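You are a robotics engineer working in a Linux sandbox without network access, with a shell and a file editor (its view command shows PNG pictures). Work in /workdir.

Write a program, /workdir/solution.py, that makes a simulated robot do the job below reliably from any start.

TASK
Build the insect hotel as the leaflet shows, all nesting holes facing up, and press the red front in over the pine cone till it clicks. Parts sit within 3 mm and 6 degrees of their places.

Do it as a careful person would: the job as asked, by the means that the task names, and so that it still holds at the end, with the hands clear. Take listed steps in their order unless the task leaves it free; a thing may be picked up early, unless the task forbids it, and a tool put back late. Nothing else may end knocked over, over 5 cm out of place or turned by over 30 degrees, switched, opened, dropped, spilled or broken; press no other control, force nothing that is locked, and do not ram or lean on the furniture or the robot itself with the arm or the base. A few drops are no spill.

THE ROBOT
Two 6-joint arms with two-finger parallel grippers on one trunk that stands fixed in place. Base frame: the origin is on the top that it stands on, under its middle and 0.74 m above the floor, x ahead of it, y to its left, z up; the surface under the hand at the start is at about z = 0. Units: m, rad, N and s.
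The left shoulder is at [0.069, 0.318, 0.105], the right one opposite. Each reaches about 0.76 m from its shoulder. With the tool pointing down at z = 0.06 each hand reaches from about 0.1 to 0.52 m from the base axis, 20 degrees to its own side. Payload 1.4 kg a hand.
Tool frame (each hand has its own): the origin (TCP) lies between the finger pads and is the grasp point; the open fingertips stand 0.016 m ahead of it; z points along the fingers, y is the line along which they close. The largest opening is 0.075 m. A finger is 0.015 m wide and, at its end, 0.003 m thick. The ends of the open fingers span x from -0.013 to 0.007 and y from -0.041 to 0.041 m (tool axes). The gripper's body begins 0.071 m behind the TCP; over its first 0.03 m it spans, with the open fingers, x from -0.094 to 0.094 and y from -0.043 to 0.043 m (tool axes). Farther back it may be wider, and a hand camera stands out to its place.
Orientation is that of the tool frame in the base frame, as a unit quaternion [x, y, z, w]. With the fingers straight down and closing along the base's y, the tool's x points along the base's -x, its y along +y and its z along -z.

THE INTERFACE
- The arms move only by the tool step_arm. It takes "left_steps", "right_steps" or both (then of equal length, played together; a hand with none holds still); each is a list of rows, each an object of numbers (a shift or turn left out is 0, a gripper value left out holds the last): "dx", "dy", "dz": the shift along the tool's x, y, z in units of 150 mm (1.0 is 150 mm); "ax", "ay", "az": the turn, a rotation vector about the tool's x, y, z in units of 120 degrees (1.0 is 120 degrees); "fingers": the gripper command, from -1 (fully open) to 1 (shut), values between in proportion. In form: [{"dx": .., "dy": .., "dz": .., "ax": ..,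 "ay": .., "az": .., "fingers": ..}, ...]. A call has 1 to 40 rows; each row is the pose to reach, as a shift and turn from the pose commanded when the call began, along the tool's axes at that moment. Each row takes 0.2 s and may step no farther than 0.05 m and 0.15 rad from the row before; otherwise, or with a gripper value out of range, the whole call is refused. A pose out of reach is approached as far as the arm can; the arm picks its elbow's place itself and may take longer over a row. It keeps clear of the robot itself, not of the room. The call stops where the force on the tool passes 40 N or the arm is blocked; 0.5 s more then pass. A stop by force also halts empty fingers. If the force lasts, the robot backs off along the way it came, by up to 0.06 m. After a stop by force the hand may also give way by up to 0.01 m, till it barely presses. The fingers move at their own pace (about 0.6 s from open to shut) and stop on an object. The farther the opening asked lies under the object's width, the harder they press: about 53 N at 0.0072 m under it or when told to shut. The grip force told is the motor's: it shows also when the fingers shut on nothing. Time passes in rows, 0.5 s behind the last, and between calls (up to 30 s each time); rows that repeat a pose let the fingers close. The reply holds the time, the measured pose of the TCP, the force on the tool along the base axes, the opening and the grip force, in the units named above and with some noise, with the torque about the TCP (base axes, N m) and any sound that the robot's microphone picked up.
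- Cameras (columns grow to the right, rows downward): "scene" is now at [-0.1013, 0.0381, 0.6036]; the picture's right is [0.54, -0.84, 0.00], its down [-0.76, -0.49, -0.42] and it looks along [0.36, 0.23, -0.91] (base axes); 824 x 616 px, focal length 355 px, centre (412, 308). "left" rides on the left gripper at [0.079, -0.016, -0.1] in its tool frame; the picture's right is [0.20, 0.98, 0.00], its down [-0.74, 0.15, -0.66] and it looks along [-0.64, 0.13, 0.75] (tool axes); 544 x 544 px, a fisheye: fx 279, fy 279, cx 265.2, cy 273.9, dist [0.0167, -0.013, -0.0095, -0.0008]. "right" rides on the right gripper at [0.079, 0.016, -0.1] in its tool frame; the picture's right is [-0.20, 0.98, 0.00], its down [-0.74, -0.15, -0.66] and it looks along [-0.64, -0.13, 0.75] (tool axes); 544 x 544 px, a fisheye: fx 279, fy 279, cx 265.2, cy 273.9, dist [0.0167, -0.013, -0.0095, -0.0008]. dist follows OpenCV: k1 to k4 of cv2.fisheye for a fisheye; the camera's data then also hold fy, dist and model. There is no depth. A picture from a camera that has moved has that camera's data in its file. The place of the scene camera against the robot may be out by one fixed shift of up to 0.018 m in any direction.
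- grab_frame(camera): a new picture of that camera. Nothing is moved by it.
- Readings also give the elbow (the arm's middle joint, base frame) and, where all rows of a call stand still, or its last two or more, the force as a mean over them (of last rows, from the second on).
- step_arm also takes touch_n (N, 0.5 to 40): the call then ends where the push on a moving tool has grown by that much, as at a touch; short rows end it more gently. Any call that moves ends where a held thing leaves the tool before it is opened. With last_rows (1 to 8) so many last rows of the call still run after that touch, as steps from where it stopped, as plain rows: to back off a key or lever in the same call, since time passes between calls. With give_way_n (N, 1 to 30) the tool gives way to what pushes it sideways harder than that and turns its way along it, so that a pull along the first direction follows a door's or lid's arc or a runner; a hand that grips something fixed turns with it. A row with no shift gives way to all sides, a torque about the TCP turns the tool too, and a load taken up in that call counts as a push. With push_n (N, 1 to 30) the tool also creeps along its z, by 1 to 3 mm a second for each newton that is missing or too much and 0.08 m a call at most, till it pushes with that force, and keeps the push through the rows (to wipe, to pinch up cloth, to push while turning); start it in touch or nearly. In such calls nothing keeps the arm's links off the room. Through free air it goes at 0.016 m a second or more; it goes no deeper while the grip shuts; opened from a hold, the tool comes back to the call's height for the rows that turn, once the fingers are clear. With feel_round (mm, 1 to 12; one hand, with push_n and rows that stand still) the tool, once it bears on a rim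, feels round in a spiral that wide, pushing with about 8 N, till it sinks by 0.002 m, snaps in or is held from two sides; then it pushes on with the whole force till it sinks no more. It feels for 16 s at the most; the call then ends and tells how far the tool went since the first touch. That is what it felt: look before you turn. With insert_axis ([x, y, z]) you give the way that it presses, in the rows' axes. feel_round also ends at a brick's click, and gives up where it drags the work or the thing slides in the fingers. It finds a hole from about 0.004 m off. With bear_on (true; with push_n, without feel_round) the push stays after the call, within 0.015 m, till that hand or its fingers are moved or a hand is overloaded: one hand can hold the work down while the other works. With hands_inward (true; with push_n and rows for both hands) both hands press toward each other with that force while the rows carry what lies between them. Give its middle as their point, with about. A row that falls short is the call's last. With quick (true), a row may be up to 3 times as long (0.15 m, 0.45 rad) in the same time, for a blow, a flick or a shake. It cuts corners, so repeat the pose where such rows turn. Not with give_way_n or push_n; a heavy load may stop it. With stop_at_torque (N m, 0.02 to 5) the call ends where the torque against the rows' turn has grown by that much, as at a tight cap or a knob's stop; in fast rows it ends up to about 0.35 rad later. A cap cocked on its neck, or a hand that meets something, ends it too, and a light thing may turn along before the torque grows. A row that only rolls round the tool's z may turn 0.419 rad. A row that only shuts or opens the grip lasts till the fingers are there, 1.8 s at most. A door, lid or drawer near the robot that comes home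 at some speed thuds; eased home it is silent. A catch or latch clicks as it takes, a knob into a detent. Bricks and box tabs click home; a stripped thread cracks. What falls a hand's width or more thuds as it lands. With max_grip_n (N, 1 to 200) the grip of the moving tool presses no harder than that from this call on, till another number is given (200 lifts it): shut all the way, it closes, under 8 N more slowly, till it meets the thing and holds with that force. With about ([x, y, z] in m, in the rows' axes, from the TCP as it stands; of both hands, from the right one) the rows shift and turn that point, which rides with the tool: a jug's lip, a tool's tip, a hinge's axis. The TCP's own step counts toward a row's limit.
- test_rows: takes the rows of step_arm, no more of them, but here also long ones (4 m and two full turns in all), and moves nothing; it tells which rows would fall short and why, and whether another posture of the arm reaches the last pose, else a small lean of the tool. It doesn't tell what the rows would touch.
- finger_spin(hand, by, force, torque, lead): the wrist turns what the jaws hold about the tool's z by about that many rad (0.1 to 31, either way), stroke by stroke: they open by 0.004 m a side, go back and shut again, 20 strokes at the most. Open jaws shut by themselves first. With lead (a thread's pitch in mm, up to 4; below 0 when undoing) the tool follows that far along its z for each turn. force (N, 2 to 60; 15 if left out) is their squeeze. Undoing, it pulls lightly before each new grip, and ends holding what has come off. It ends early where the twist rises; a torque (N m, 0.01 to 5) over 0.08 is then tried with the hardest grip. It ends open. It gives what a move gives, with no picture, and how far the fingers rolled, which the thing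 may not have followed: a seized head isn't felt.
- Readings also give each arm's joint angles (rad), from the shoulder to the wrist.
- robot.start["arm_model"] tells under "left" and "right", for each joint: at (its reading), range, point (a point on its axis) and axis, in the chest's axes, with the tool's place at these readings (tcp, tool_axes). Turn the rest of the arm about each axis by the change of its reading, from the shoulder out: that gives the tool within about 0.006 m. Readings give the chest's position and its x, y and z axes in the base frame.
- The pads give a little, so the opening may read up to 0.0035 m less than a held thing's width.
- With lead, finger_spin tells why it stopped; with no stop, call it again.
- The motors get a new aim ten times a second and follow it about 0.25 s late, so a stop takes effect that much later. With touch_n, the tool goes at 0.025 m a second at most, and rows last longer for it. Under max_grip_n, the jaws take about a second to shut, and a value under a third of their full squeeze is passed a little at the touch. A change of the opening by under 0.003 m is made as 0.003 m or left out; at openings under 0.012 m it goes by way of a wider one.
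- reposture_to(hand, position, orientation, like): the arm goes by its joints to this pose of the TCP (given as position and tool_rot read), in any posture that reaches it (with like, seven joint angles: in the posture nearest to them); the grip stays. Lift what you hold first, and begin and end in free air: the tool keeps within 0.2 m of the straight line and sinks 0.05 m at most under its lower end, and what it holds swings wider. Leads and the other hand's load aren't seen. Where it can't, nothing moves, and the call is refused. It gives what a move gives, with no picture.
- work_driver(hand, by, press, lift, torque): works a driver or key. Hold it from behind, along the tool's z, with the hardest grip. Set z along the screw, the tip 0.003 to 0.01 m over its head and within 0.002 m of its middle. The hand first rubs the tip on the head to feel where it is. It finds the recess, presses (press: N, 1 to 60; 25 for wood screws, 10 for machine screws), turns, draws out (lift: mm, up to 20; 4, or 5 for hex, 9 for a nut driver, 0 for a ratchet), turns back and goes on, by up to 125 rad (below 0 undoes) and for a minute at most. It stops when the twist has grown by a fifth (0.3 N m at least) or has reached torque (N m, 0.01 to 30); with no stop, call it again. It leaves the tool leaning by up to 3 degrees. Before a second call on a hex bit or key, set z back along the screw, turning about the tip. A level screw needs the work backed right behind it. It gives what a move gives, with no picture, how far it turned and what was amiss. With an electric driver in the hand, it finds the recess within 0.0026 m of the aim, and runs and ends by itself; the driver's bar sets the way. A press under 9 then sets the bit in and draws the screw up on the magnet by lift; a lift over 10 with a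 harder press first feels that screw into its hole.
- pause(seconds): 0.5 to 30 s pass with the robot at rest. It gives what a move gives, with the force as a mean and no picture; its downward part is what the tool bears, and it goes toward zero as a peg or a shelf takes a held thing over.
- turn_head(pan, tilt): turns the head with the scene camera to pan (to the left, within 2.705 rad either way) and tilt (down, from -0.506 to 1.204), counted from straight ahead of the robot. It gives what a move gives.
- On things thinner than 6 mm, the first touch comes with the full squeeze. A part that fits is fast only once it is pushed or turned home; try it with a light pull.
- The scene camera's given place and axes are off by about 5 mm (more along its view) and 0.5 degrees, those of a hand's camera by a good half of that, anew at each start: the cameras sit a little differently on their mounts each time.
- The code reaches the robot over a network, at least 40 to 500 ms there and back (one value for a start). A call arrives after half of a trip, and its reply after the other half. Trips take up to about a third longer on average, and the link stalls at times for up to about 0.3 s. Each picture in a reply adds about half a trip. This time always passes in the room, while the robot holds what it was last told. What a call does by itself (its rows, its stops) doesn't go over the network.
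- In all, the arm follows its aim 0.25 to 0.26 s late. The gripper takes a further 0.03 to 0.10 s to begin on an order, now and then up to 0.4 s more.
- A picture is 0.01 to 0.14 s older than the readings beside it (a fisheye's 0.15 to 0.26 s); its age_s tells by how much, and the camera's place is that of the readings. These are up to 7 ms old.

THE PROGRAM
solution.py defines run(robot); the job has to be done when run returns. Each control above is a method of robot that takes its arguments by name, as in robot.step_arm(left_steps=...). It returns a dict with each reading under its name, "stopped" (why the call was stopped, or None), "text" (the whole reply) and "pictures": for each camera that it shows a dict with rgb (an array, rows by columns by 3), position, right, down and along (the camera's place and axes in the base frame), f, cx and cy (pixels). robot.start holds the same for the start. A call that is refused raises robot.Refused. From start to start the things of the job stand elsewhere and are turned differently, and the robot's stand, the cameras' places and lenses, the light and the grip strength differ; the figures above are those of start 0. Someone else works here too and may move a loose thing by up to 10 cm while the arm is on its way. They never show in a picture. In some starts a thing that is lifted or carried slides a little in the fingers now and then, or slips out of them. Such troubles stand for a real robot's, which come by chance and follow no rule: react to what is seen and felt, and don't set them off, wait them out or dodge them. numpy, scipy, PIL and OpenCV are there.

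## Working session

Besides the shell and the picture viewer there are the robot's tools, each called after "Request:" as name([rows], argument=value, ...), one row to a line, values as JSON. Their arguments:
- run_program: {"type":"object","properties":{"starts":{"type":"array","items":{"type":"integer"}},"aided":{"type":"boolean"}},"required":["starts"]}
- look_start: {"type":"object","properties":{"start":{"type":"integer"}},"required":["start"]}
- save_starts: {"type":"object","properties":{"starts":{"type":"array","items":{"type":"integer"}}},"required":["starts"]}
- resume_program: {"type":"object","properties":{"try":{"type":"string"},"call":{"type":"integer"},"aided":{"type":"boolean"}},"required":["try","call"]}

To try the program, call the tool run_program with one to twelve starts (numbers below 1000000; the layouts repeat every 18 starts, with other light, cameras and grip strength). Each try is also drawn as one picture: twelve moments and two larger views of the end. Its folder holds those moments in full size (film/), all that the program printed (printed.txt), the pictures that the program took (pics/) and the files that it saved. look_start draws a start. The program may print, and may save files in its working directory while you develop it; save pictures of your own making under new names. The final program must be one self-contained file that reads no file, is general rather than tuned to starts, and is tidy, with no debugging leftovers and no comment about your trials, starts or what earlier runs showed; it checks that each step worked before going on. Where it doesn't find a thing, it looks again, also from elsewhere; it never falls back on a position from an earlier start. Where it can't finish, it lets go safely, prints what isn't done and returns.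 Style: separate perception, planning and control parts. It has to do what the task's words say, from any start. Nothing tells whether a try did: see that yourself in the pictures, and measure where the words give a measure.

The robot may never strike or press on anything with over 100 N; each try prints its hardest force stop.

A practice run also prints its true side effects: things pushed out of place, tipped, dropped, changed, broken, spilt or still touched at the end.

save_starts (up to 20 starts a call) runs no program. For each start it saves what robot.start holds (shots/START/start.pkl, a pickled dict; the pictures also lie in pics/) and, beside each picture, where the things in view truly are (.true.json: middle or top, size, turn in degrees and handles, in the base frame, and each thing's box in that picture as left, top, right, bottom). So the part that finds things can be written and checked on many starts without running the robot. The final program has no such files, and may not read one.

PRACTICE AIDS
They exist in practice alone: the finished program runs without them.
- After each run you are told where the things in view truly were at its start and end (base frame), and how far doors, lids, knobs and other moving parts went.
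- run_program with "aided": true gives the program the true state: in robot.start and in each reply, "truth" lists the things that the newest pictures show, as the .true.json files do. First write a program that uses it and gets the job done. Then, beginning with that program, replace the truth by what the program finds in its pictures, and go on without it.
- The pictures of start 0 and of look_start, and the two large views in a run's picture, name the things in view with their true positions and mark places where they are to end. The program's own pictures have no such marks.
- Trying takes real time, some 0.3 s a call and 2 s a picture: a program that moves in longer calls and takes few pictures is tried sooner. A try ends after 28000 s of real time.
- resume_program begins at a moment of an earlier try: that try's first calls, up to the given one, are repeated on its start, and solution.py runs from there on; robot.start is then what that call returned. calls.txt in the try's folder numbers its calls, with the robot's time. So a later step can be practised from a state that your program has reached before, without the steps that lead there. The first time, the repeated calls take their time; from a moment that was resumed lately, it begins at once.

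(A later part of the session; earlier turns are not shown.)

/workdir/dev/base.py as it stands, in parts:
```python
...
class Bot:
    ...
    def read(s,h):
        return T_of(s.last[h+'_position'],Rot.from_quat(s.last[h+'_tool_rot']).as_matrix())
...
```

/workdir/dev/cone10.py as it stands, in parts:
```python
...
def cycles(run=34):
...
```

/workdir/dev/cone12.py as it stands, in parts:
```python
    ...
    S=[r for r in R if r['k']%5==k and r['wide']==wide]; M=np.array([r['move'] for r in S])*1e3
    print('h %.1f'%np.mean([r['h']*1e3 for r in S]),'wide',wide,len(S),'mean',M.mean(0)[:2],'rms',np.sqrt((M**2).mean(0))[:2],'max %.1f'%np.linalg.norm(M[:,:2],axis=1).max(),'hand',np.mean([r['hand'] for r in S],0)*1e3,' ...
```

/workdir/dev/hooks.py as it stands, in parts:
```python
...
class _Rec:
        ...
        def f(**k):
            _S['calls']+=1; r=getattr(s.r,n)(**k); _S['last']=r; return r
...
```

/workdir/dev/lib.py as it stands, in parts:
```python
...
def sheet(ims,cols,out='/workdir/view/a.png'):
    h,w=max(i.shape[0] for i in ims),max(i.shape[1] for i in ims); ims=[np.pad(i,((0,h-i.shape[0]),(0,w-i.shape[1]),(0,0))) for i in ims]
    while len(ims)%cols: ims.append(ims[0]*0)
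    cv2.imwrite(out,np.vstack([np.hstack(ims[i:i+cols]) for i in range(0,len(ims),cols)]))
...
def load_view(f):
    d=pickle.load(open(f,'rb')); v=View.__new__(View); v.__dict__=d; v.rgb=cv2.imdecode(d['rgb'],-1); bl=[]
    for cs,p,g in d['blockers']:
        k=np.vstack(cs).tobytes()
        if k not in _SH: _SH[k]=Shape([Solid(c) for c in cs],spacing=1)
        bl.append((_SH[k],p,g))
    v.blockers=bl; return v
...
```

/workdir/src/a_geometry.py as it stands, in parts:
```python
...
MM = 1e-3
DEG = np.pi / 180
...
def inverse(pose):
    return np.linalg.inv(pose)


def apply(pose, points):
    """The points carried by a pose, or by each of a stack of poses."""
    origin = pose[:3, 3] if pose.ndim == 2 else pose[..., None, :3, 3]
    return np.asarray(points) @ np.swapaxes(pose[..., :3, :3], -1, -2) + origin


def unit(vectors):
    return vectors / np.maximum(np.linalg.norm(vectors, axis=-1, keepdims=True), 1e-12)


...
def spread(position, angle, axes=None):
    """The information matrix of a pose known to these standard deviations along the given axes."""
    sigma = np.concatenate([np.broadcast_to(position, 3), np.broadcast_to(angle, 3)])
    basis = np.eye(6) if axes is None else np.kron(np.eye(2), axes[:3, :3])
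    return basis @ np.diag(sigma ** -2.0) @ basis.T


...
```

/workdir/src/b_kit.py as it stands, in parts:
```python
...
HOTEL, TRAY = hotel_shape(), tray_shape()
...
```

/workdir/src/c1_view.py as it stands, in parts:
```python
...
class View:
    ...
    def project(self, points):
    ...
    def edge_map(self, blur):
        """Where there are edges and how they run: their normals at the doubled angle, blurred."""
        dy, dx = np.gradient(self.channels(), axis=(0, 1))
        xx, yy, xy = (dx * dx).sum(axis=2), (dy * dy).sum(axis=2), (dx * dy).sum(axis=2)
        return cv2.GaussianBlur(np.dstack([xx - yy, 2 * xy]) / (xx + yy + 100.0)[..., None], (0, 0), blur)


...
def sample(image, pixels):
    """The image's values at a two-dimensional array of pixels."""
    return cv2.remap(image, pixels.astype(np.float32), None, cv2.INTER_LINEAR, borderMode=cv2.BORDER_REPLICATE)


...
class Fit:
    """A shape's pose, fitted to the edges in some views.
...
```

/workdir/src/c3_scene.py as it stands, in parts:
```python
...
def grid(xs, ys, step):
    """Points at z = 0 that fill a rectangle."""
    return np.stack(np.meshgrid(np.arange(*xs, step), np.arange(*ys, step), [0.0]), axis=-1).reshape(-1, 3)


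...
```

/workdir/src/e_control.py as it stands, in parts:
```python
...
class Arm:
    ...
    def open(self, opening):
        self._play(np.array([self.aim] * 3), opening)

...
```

```bash
cd /workdir
cat > dev/cone13.py <<'EOF'
__name__='x'
exec(open('/workdir/dev/cone10.py').read())
ims=[];seen=set()
for d,c in cycles():
    if d in seen: continue
    seen.add(d)
    for r in c['top'][:1]:
        v=load_view(d+'/views/%03d.pkl'%r['view']); f=Fit(HOTEL,r['hotel'],[v],spread((3*MM,3*MM,2*MM),.01),12); v.pose=inverse(f.pose)@v.pose
        g=grid((.056,.136),(-.04,.04),.00025)+[0,0,.042]; n=int(len(g)**.5); im=sample(v.rgb,v.project(g).reshape(n,n,2))
        im=(255*(im/v.white/.8).clip(0,1)**.6).astype(np.uint8)[...,::-1].copy(); p=apply(inverse(r['hotel'])@r['jig'],r['true'])
        cv2.circle(im,(int((p[0]-.056)/.00025),int((p[1]+.04)/.00025)),84,(0,255,0),1); ims.append(im); print(d[-3:],(v.eye-[.096,0,.04])*1e3,f.support)
sheet(ims,5)
EOF
python dev/cone13.py
```

```text
Traceback (most recent call last):
  File "/workdir/dev/cone13.py", line 9, in <module>
    g=grid((.056,.136),(-.04,.04),.00025)+[0,0,.042]; n=int(len(g)**.5); im=sample(v.rgb,v.project(g).reshape(n,n,2))
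                                                                                         ~~~~~~~~~~~~~~~~~~~~^^^^^^^
ValueError: cannot reshape array of size 205440 into shape (320,320,2)
```

View /workdir/view/a.png

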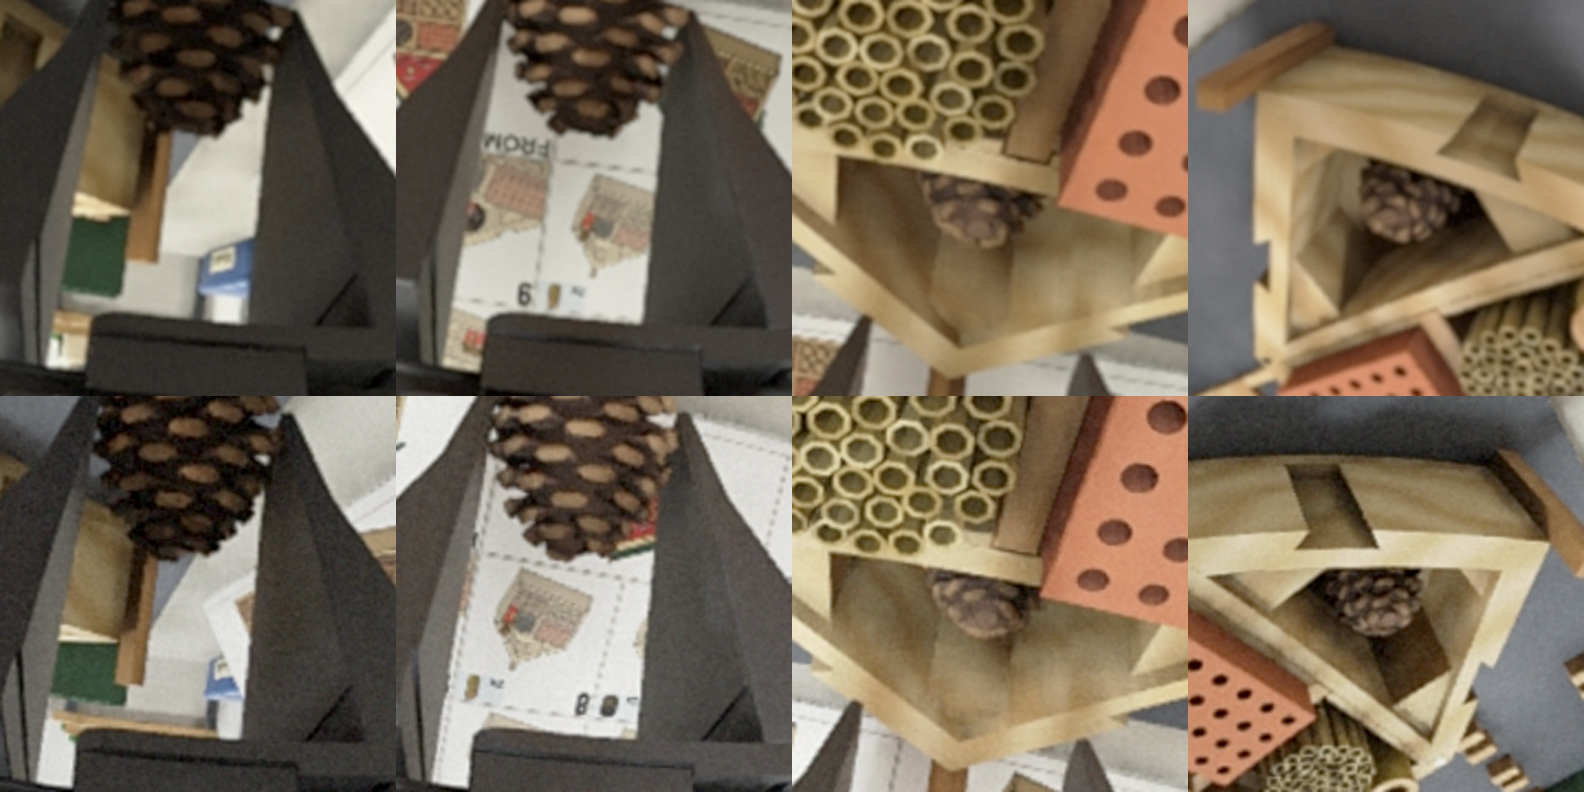

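```bash
cd /workdir; sed -i 's/grid((.056,.136),(-.04,.04),.00025)/grid((.056,.1359),(-.04,.0399),.00025)/; s/\.reshape(n,n,2)/.reshape(320,320,2)/' dev/cone13.py; sed -i 's/g=grid(\(.*\))+\[0,0,.042\];/g=grid(\1)+[0,0,.042];/' dev/cone13.py; python dev/cone13.py
```

```text
130 [  1.39  14.6  168.06] 0.8430528965691172
131 [  1.41  16.41 166.79] 0.8504231760108724
132 [ -2.52  -5.26 173.71] 0.8713688883371538
133 [  0.76  15.79 167.28] 0.8756936209674719
134 [  1.03  14.42 170.64] 0.8651268089443033
135 [ -4.22 -13.91 185.14] 0.8487269396424458
136 [-11.31   0.1  174.05] 0.8578444223415036
137 [ -2.41   5.49 192.18] 0.8521938556039056
138 [  1.71  17.04 168.88] 0.8543364061231441
144 [  0.71  15.11 166.98] 0.8539244902936229
```

View /workdir/view/a.png

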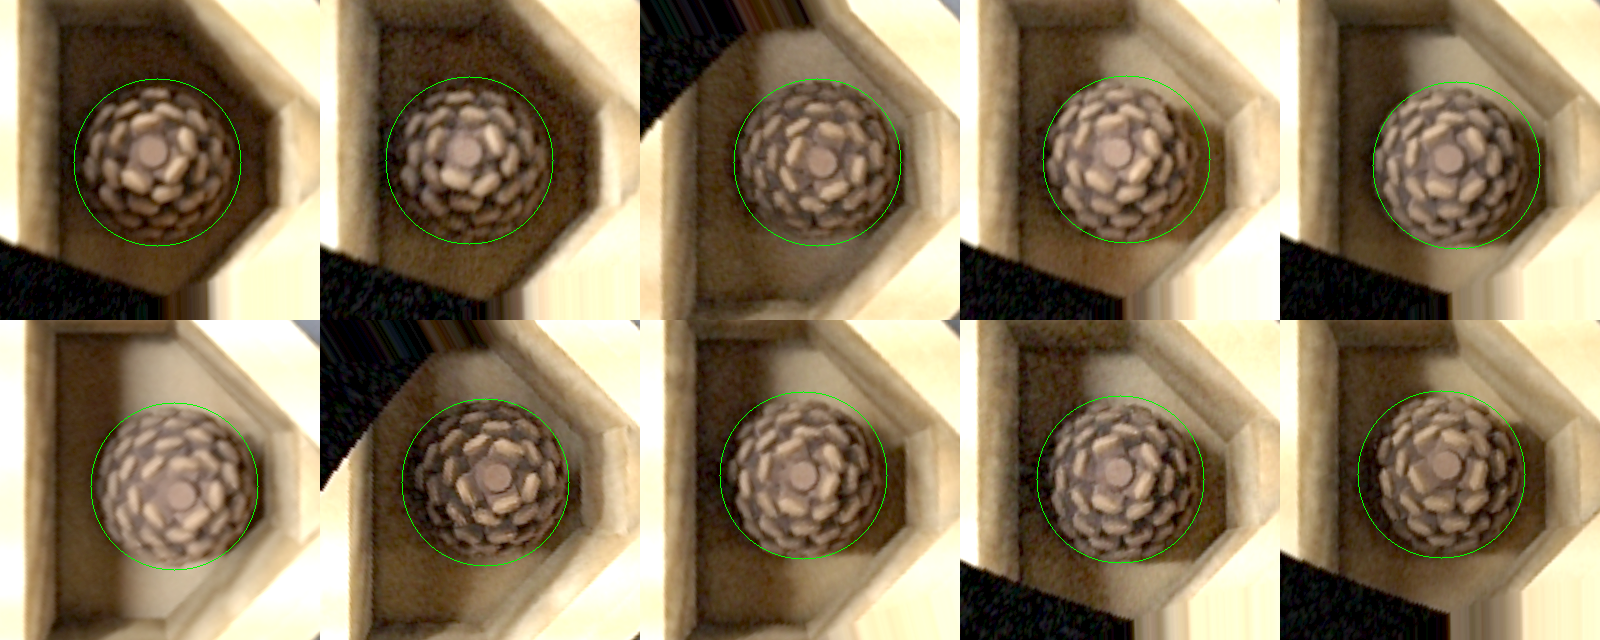

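```bash
cd /workdir; cat > dev/cone14.py <<'EOF'
__name__='x'
exec(open('/workdir/dev/cone10.py').read())
D=[]
for d,c in cycles():
    vs=[]
    for r in c['top']:
        v=load_view(d+'/views/%03d.pkl'%r['view']); f=Fit(HOTEL,r['hotel'],[v],spread((3*MM,3*MM,2*MM),.01),12); v.pose=inverse(f.pose)@v.pose; v.blockers=[]; vs.append(v)
    D.append((d[-3:],vs,apply(inverse(r['hotel'])@r['jig'],r['true'])[:2]-[.096,0]))
def est(v,rings,blur,at=(.096,0)):
    a=np.arange(36)*10*DEG; tang=np.column_stack([-np.sin(a),np.cos(a),0*a])
    pts=np.vstack([np.column_stack([r*np.cos(a),r*np.sin(a),z+0*a])*MM for r,z in rings]); tang=np.vstack([tang]*len(rings))
    places=grid((-.009,.009),(-.02,.02),.0003)+[*at,.0405]; px=v.project(places[:,None]+pts)
    x,y=unit(v.project(places[len(places)//2]+pts+MM*tang)-v.project(places[len(places)//2]+pts)).T
    s=np.sum(sample(v.edge_map(blur),px)*np.column_stack([y*y-x*x,-2*x*y]),axis=2).mean(1)
    return places[s.argmax(),:2]-[.096,0],s.max()
prof=lambda r:(r,np.interp(r,[7.7,13.3,18.3,21],[20.5,15,6,-4]))
for name,rings in (('3',[prof(3.1)]),('3-6',[prof(r) for r in(3,4,5,6)]),('3-12',[prof(r) for r in range(3,13)]),('3-18',[prof(r) for r in range(3,19)]),('3,3,3-15',[prof(r) for r in [3.1]*4+list(range(4,16))])):
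  for blur in (.5,1.):
    E=np.array([[np.append(*est(v,rings,blur)) for v in vs] for _,vs,t in D]); T=np.array([t for *_,t in D])
    e=(E[:,:,:2]-T[:,None])*1e3; print(name,blur,'bias',e.mean((0,1)),'sd',e.std((0,1)),'max %.1f'%np.abs(e).max(),'pair sd',(e[:,0]-e[:,1]).std(0)/1.41,'score %.2f..%.2f'%(E[...,2].min(),E[...,2].max()),'empty %.2f'%max(est(v,rings,blur,(-.03,.04))[1] for _,vs,t in D for v in vs))
for (s,vs,t),x in zip(D,E): print(s,t*1e3,x[0,:2]*1e3,x[1,:2]*1e3,x[:,2])
EOF
python dev/cone14.py
```

```text
3 0.5 bias [-0.87  0.49] sd [1.28 1.51] max 5.3 pair sd [1.   1.57] score 0.32..0.56 empty 0.55
3 1.0 bias [-0.94  0.46] sd [1.42 1.47] max 5.3 pair sd [0.57 1.19] score 0.24..0.42 empty 0.61
3-6 0.5 bias [-0.71 -0.02] sd [0.88 0.58] max 2.6 pair sd [0.2  0.15] score 0.14..0.28 empty 0.38
3-6 1.0 bias [-0.76  0.  ] sd [0.88 0.62] max 2.6 pair sd [0.17 0.11] score 0.12..0.25 empty 0.43
3-12 0.5 bias [-0.63 -0.03] sd [0.87 0.62] max 2.6 pair sd [0.19 0.2 ] score 0.13..0.23 empty 0.25
3-12 1.0 bias [-0.68 -0.03] sd [0.87 0.65] max 2.6 pair sd [0.19 0.14] score 0.12..0.22 empty 0.28
3-18 0.5 bias [-0.55 -0.03] sd [0.86 0.66] max 2.6 pair sd [0.18 0.18] score 0.11..0.23 empty 0.19
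3-18 1.0 bias [-0.56 -0.03] sd [0.88 0.65] max 2.6 pair sd [0.18 0.14] score 0.11..0.22 empty 0.22
3,3,3-15 0.5 bias [-0.63  0.04] sd [0.84 0.61] max 2.6 pair sd [0.14 0.1 ] score 0.16..0.28 empty 0.27
3,3,3-15 1.0 bias [-0.64  0.04] sd [0.87 0.61] max 2.6 pair sd [0.1  0.11] score 0.14..0.25 empty 0.31
130 [-0.52  0.51] [-1.8 -0.5] [-1.8 -0.2] [0.19 0.18]
130 [-4.67  1.15] [-5.1  0.7] [-5.1  1. ] [0.21 0.2 ]
130 [-0.48  0.02] [-1.5 -0.2] [-1.5 -0.2] [0.18 0.18]
130 [1.63 0.1 ] [1.5 0.1] [1.2 0.1] [0.17 0.17]
131 [-2.67  0.08] [-3.   0.1] [-3.  -0.2] [0.22 0.23]
131 [-0.17 -2.35] [-1.2 -1.4] [-1.2 -1.4] [0.22 0.22]
131 [ 3.81 -1.92] [ 3.  -1.7] [ 2.4 -1.7] [0.18 0.22]
132 [4.44 0.59] [ 4.5 -0.2] [ 4.5 -0.2] [0.24 0.22]
133 [ 1.67 -0.24] [-0.9  0.1] [-0.9  0.1] [0.25 0.2 ]
133 [ 0.32 -1.62] [-1.2 -0.8] [-1.2 -0.8] [0.24 0.23]
133 [ 3.35 -1.98] [ 1.8 -0.8] [ 1.8 -0.5] [0.21 0.22]
134 [4.04 1.26] [1.8 1.3] [1.8 1.3] [0.22 0.21]
135 [3.64 1.62] [4.2 2.2] [4.2 1.9] [0.22 0.16]
136 [1.36 0.68] [ 2.4 -0.8] [ 2.4 -0.8] [0.21 0.25]
137 [ 0.9  -1.02] [ 0.3 -0.5] [ 0.3 -0.5] [0.23 0.21]
137 [-2.05  0.12] [-3.   0.1] [-3.   0.1] [0.23 0.22]
137 [-1.28  0.26] [-1.8  0.1] [-1.8 -0.2] [0.22 0.21]
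137 [-2.04 -0.92] [-2.1 -0.5] [-2.1 -0.5] [0.21 0.21]
137 [-2.58 -0.67] [-2.7 -0.5] [-3.  -0.5] [0.23 0.19]
138 [ 0.04 -0.12] [-0.3  0.1] [-0.3  0.1] [0.22 0.21]
138 [ 0.13 -0.39] [-0.3 -0.5] [-0.3 -0.5] [0.22 0.21]
144 [ 0.47 -1.4 ] [ 1.2 -1.7] [ 1.2 -1.7] [0.22 0.14]
```

```bash
cd /workdir; cat src/d1_room.py | sed -n 95,168p; cat src/c2_calibration.py; sed -n 1,48p src/c4_finder.py
```

```text
    def __init__(self, arm, obstacles):
        self.arm, self.obstacles = arm, obstacles
        self.load = arm.held and apply(arm.grip, surface_points(arm.held.kind.shape.solids, 10 * MM))

    def route(self, start, goal):
        """The shortest way that clears whatever part may stand on the table, or else a roomy one, or any."""
        firsts, lasts = ([end] + [via for via in self._raised(end) if self._grade(end, via, [end]) > 0][:5]
                         for end in (start, goal))
        detours = np.random.default_rng(0).uniform(np.minimum(start, goal) - [0.3, 0.6, 0.4, 0.2, 0.2, 0.3],
                                                   np.maximum(start, goal) + [0.3, 0.0, 0.1, 0.2, 0.2, 0.3], (200, 6))
        detours = detours[leeway(self.arm, detours) > 0.1]
        detours = detours[self._headroom(self.arm.model.frames(detours), True) > 30 * MM][:20]
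        grade = functools.lru_cache(None)(lambda first, second: self._grade(np.array(first), np.array(second), [start, goal]))
        for wanted, middles in ((self.HIGH, [[]]), (self.ROOMY, [[]]), (self.ROOMY, detours[:, None]),
                                (self.TIGHT, [[], *detours[:, None]])):
            ways = [list(dict.fromkeys(map(tuple, [start, first, *middle, last, goal])))
                    for first, middle, last in itertools.product(firsts, middles, lasts)]
            for way in sorted(ways, key=self._effort):
                if all(grade(*stretch) >= wanted for stretch in zip(way, way[1:])):
                    return np.array(way[1:] or way)
        raise Mishap("no free way for the arm")

    def _effort(self, way):
        """How long a way is. With a load its height counts too, for the load might fall."""
        height = self.arm.kinematics.tool(np.array(way))[:, 2, 3].max() if self.arm.held else 0
        return np.abs(np.diff(way, axis=0)).max(axis=1).sum() + 0.05 * len(way) + 10 * height

    def _raised(self, posture):
        """Postures that have the tool higher up than this one."""
        tool, across = self.arm.model.tool(posture), np.array([np.sin(posture[0]), -np.cos(posture[0]), 0])
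        vias = []
        for height in (0.045, 0.08, 0.115, 0.17):
            options = self.arm.model.angles(nudged(tool, [[0, 0, height, *(lean * across)] for lean in np.arange(0, 0.8, 0.1)]))
            vias += list(options[leeway(self.arm, options) > 0.04][:1])
        vias += [posture - change for change in ([0, 0.3, 0, 0, 0, 0], [0, 0.2, 0.3, -0.3, 0, 0], [0, 0.3, 0.4, 0, 0, 0])]
        return [via for via in vias if leeway(self.arm, via) > 0.02]

    def _headroom(self, frames, generous):
        room = headroom(frames, self.arm.opening, self.obstacles, generous)
        if self.load is not None:
            room = np.minimum(room, self.obstacles.headroom(apply(frames[:, -1], self.load), 3 if generous else 1))
        return room

    def _grade(self, first, second, ends):
        """How free a stretch is, or zero. Near the ends of the way it may be as tight as they are."""
        frames = self.arm.model.frames(np.linspace(first, second, 3 + int(np.abs(second - first).max() / 0.03)))
        ends = self.arm.model.frames(np.array(ends))
        if self._headroom(frames, False).min() < min(2 * MM, self._headroom(ends, False).min() - 0.5 * MM):
            return 0
        distance, angle = np.transpose([gap(frames[:, -1], end[-1]) for end in ends], (1, 0, 2))
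        frames = frames[(distance + 0.05 * angle).min(axis=0) > 85 * MM]
        if self._headroom(frames, True).min(initial=1) < 8 * MM:
            return self.TIGHT
        lowest = apply(frames[:, -1], FINGERTIPS if self.load is None else self.load)[..., 2].min(initial=1)
        return self.HIGH if lowest > 88 * MM else self.ROOMY


AHEAD, BESIDE_THE_FINGERS = [(-0.2, 0, 1)], [(-0.45, 0.6, 0.68), (-0.45, -0.6, 0.68)]


def viewpoints(arm, point, distances, obstacles, sights=AHEAD):
    """Free postures from which the hand's camera sees the point along one of the sights, and the camera's places."""
    random = np.random.default_rng(0)
    cameras = np.tile(np.eye(4), (12000 * len(sights), 1, 1))
    cameras[:, :3, :3] = Rotation.random(len(cameras), random_state=0).as_matrix()
    in_camera = np.repeat(unit(np.array(sights)) @ arm.model.mount[:3, :3], 12000, axis=0)
    sight = np.sum(cameras[:, :3, :3] * in_camera[:, None], axis=2)
    cameras[:, :3, 3] = point - sight * random.uniform(*distances, (len(cameras), 1))
    postures = arm.model.angles(cameras[sight[:, 2] < -0.35] @ inverse(arm.model.mount), 1)
    postures = postures[(leeway(arm, postures) > 0.12) & (np.abs(postures[:, 4]) < 1.0)]
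    frames = arm.model.frames(postures)
    free = headroom(frames, arm.opening, obstacles, True) > 25 * MM
    free &= apply(frames[:, -1], np.vstack([BODY_PROBES, PINCH[:3, 3]]))[..., 2].min(axis=1, initial=1) > 125 * MM
    return postures[free], (frames[free, -1] @ arm.model.mount)[:, :3, 3]


class Calibration:
    """Where an arm's tool and camera truly are for given joint readings, learnt from views of known shapes.

    Each link may be out by a small shift and turn, and the joints bend under the arm's weight.
    """

    MASSES = np.array([1.24, 0.85, 0.85, 0.6])
    UNEXPLAINED = np.diag([0.3 * MM] * 3 + [0.0015] * 3) ** 2

    def __init__(self, kinematics, mount):
        self.kinematics, self.mount = kinematics, mount
        links = np.tile([2 * MM] * 3 + [0.01] * 3, (7, 1))
        links[0, :3] = 12 * MM, 12 * MM, 4 * MM
        for joint, (axis, _) in enumerate(Kinematics.AXES):
            links[joint, 3 + axis] = 0.015 if joint < 3 else 0.035
        self.prior = np.diag(np.concatenate([links.ravel(), [1e-4, 0.003, 0.003, 0.015, 0.015, 1e-4]]) ** -2.0)
        self.information = self.prior
        self.errors = np.zeros(48)
        self.links = kinematics.links
        self.sightings = []

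    def _weight_torques(self, angles):
        frames = self.kinematics.frames(angles)
        joints = frames[..., :3, 3]
        centres = np.stack([joints[..., pair, :].mean(axis=-2) for pair in ([1, 2], [2, 3], [4, 5], [5, 6])], axis=-2)
        borne = self.MASSES * (np.arange(4) >= np.array([0, 0, 1, 2, 3, 4])[:, None])
        levers = borne @ centres - borne.sum(axis=1, keepdims=True) * joints[..., :6, :]
        return np.sum(np.cross(levers, [0, 0, -9.81]) * self.kinematics.axes(frames), axis=-1)

    def frames(self, angles):
        return self.kinematics.frames(angles + self.errors[42:] * self._weight_torques(angles), self.links)

    def tool(self, angles):
        return self.frames(angles)[..., -1, :, :]

    def camera(self, angles):
        return self.tool(angles) @ self.mount

    def angles(self, tool, rounds=4):
        """The readings at which the tool truly has this pose, or each of a stack; NaN if there are none."""
        ideal = angles = self.kinematics.angles(tool)
        for _ in range(rounds):
            angles = angles + ideal - self.kinematics.angles(self.tool(angles))
        return angles

    def _jacobian(self, angles):
        """How the camera's pose changes with each of the errors."""
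        frames = self.frames(angles)
        levers = (frames[-1] @ self.mount)[:3, 3] - frames[:, :3, 3]
        columns = []
        for frame, lever in zip(frames, levers):
            axes = frame[:3, :3].T
            columns += [np.hstack([axes, 0 * axes]), np.hstack([np.cross(axes, lever), axes])]
        axes = self.kinematics.axes(frames) * self._weight_torques(angles)[:, None]
        return np.vstack(columns + [np.hstack([np.cross(axes, levers[:6]), axes])]).T

    def certainty(self, angles):
        """The information about the camera's pose at these readings."""
        jacobian = self._jacobian(angles)
        return np.linalg.inv(jacobian @ np.linalg.solve(self.information, jacobian.T) + 9 * self.UNEXPLAINED)

    def learn(self, angles, camera, information):
        """Takes in one measured pose of the camera."""
        self.sightings.append((angles, camera, information @ np.linalg.inv(np.eye(6) + self.UNEXPLAINED @ information)))
        self.solve()

    def solve(self):
        for _ in range(3 if len(self.sightings) < 10 else 1):
            self.information, pull = self.prior.copy(), -self.prior @ self.errors
            for angles, camera, weight in self.sightings:
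                miss, jacobian = difference(camera, self.camera(angles)), self._jacobian(angles)
                if len(self.sightings) > 6:
                    weight = weight / max(1.0, np.sqrt(miss @ weight @ miss / 16))
                self.information += jacobian.T @ weight @ jacobian
                pull += jacobian.T @ weight @ miss
            self.errors = self.errors + np.linalg.solve(self.information, pull)
            self.links = self.kinematics.links @ nudged(np.eye(4), self.errors[:42].reshape(7, 6))


def best_views(views, shape, pose, others, count=4):
    """The views that show a shape best, from different sides."""
    points = apply(pose, shape.points[::1 + len(shape.points) // 20])
    sights = np.array([view.eye for view in views]) - pose[:3, 3]
    merits = np.array([view.shows(points, others).mean() ** 2 * view.focal[0] for view in views])
    merits *= (0.5 + unit(sights)[:, 2]) / np.linalg.norm(sights, axis=1)
    chosen = []
    while len(chosen) < count and merits.max() > 40:
        chosen.append(views[merits.argmax()])
        merits *= np.minimum(1, np.linalg.norm(unit(sights) - unit(sights[merits.argmax()]), axis=1) / 0.7)
    return chosen


def tints_within(kind, pose, views, others):
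    """The tints that the views show where a part in this pose would be."""
    points = apply(pose, kind.inside)
    return np.vstack([view.tints(points[view.shows(points, others)]) for view in views])


def judge_holes(within, around, colour):
    """From the colours within the expected holes and around them: 1 for holes, -1 for a plain face, else 0."""
    contrast = 1 - np.median(within[:, 0]) / max(around[:, 0].min(), 1e-3)
    return 1 if contrast > 0.3 else -int(contrast < 0.15 and has_colour(tints_of(around), colour).mean() > 0.5)


def judge_key(above, upon):
    """From the colours above a board's expected key and upon it: 1 for wood under green, -1 for one colour, else 0."""
    green, wooden = ([has_colour(tints_of(colours), colour).mean() > 0.6 for colours in (above, upon)]
                     for colour in (BOARD.colour, KEY_COLOUR))
    return 1 if green[0] and wooden[1] else -int(all(green) or all(wooden))


def shows_marks(kind, pose, views, others):
    """Whether the holes or the key are where this pose has them: 1 or more if surely so, -1 or less if surely not."""
    clear, spots = [], [apply(pose, marks + MM * np.array(kind.marked_face)) for marks in kind.marks]
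    for view in views:
        sight = apply(inverse(pose), view.eye) - kind.marks[0].mean(axis=0)
        slant = unit(sight) @ kind.marked_face
        clearness = slant * view.focal[0] / np.linalg.norm(sight) * MM
        if slant > 0.4 and clearness > 0.5:
            if min(view.shows(points, [*others, (kind.shape, pose)]).mean() for points in spots) > 0.45:
                clear.append((clearness, view))
    verdict = 0.0
    for clearness, view in sorted(clear, key=lambda item: -item[0])[:3]:
        fit = Fit(kind.shape, pose, [view], spread(3 * MM, 0.02), 6, others)
        dark, light = (view.colours(points[view.shows(points, others)])
```

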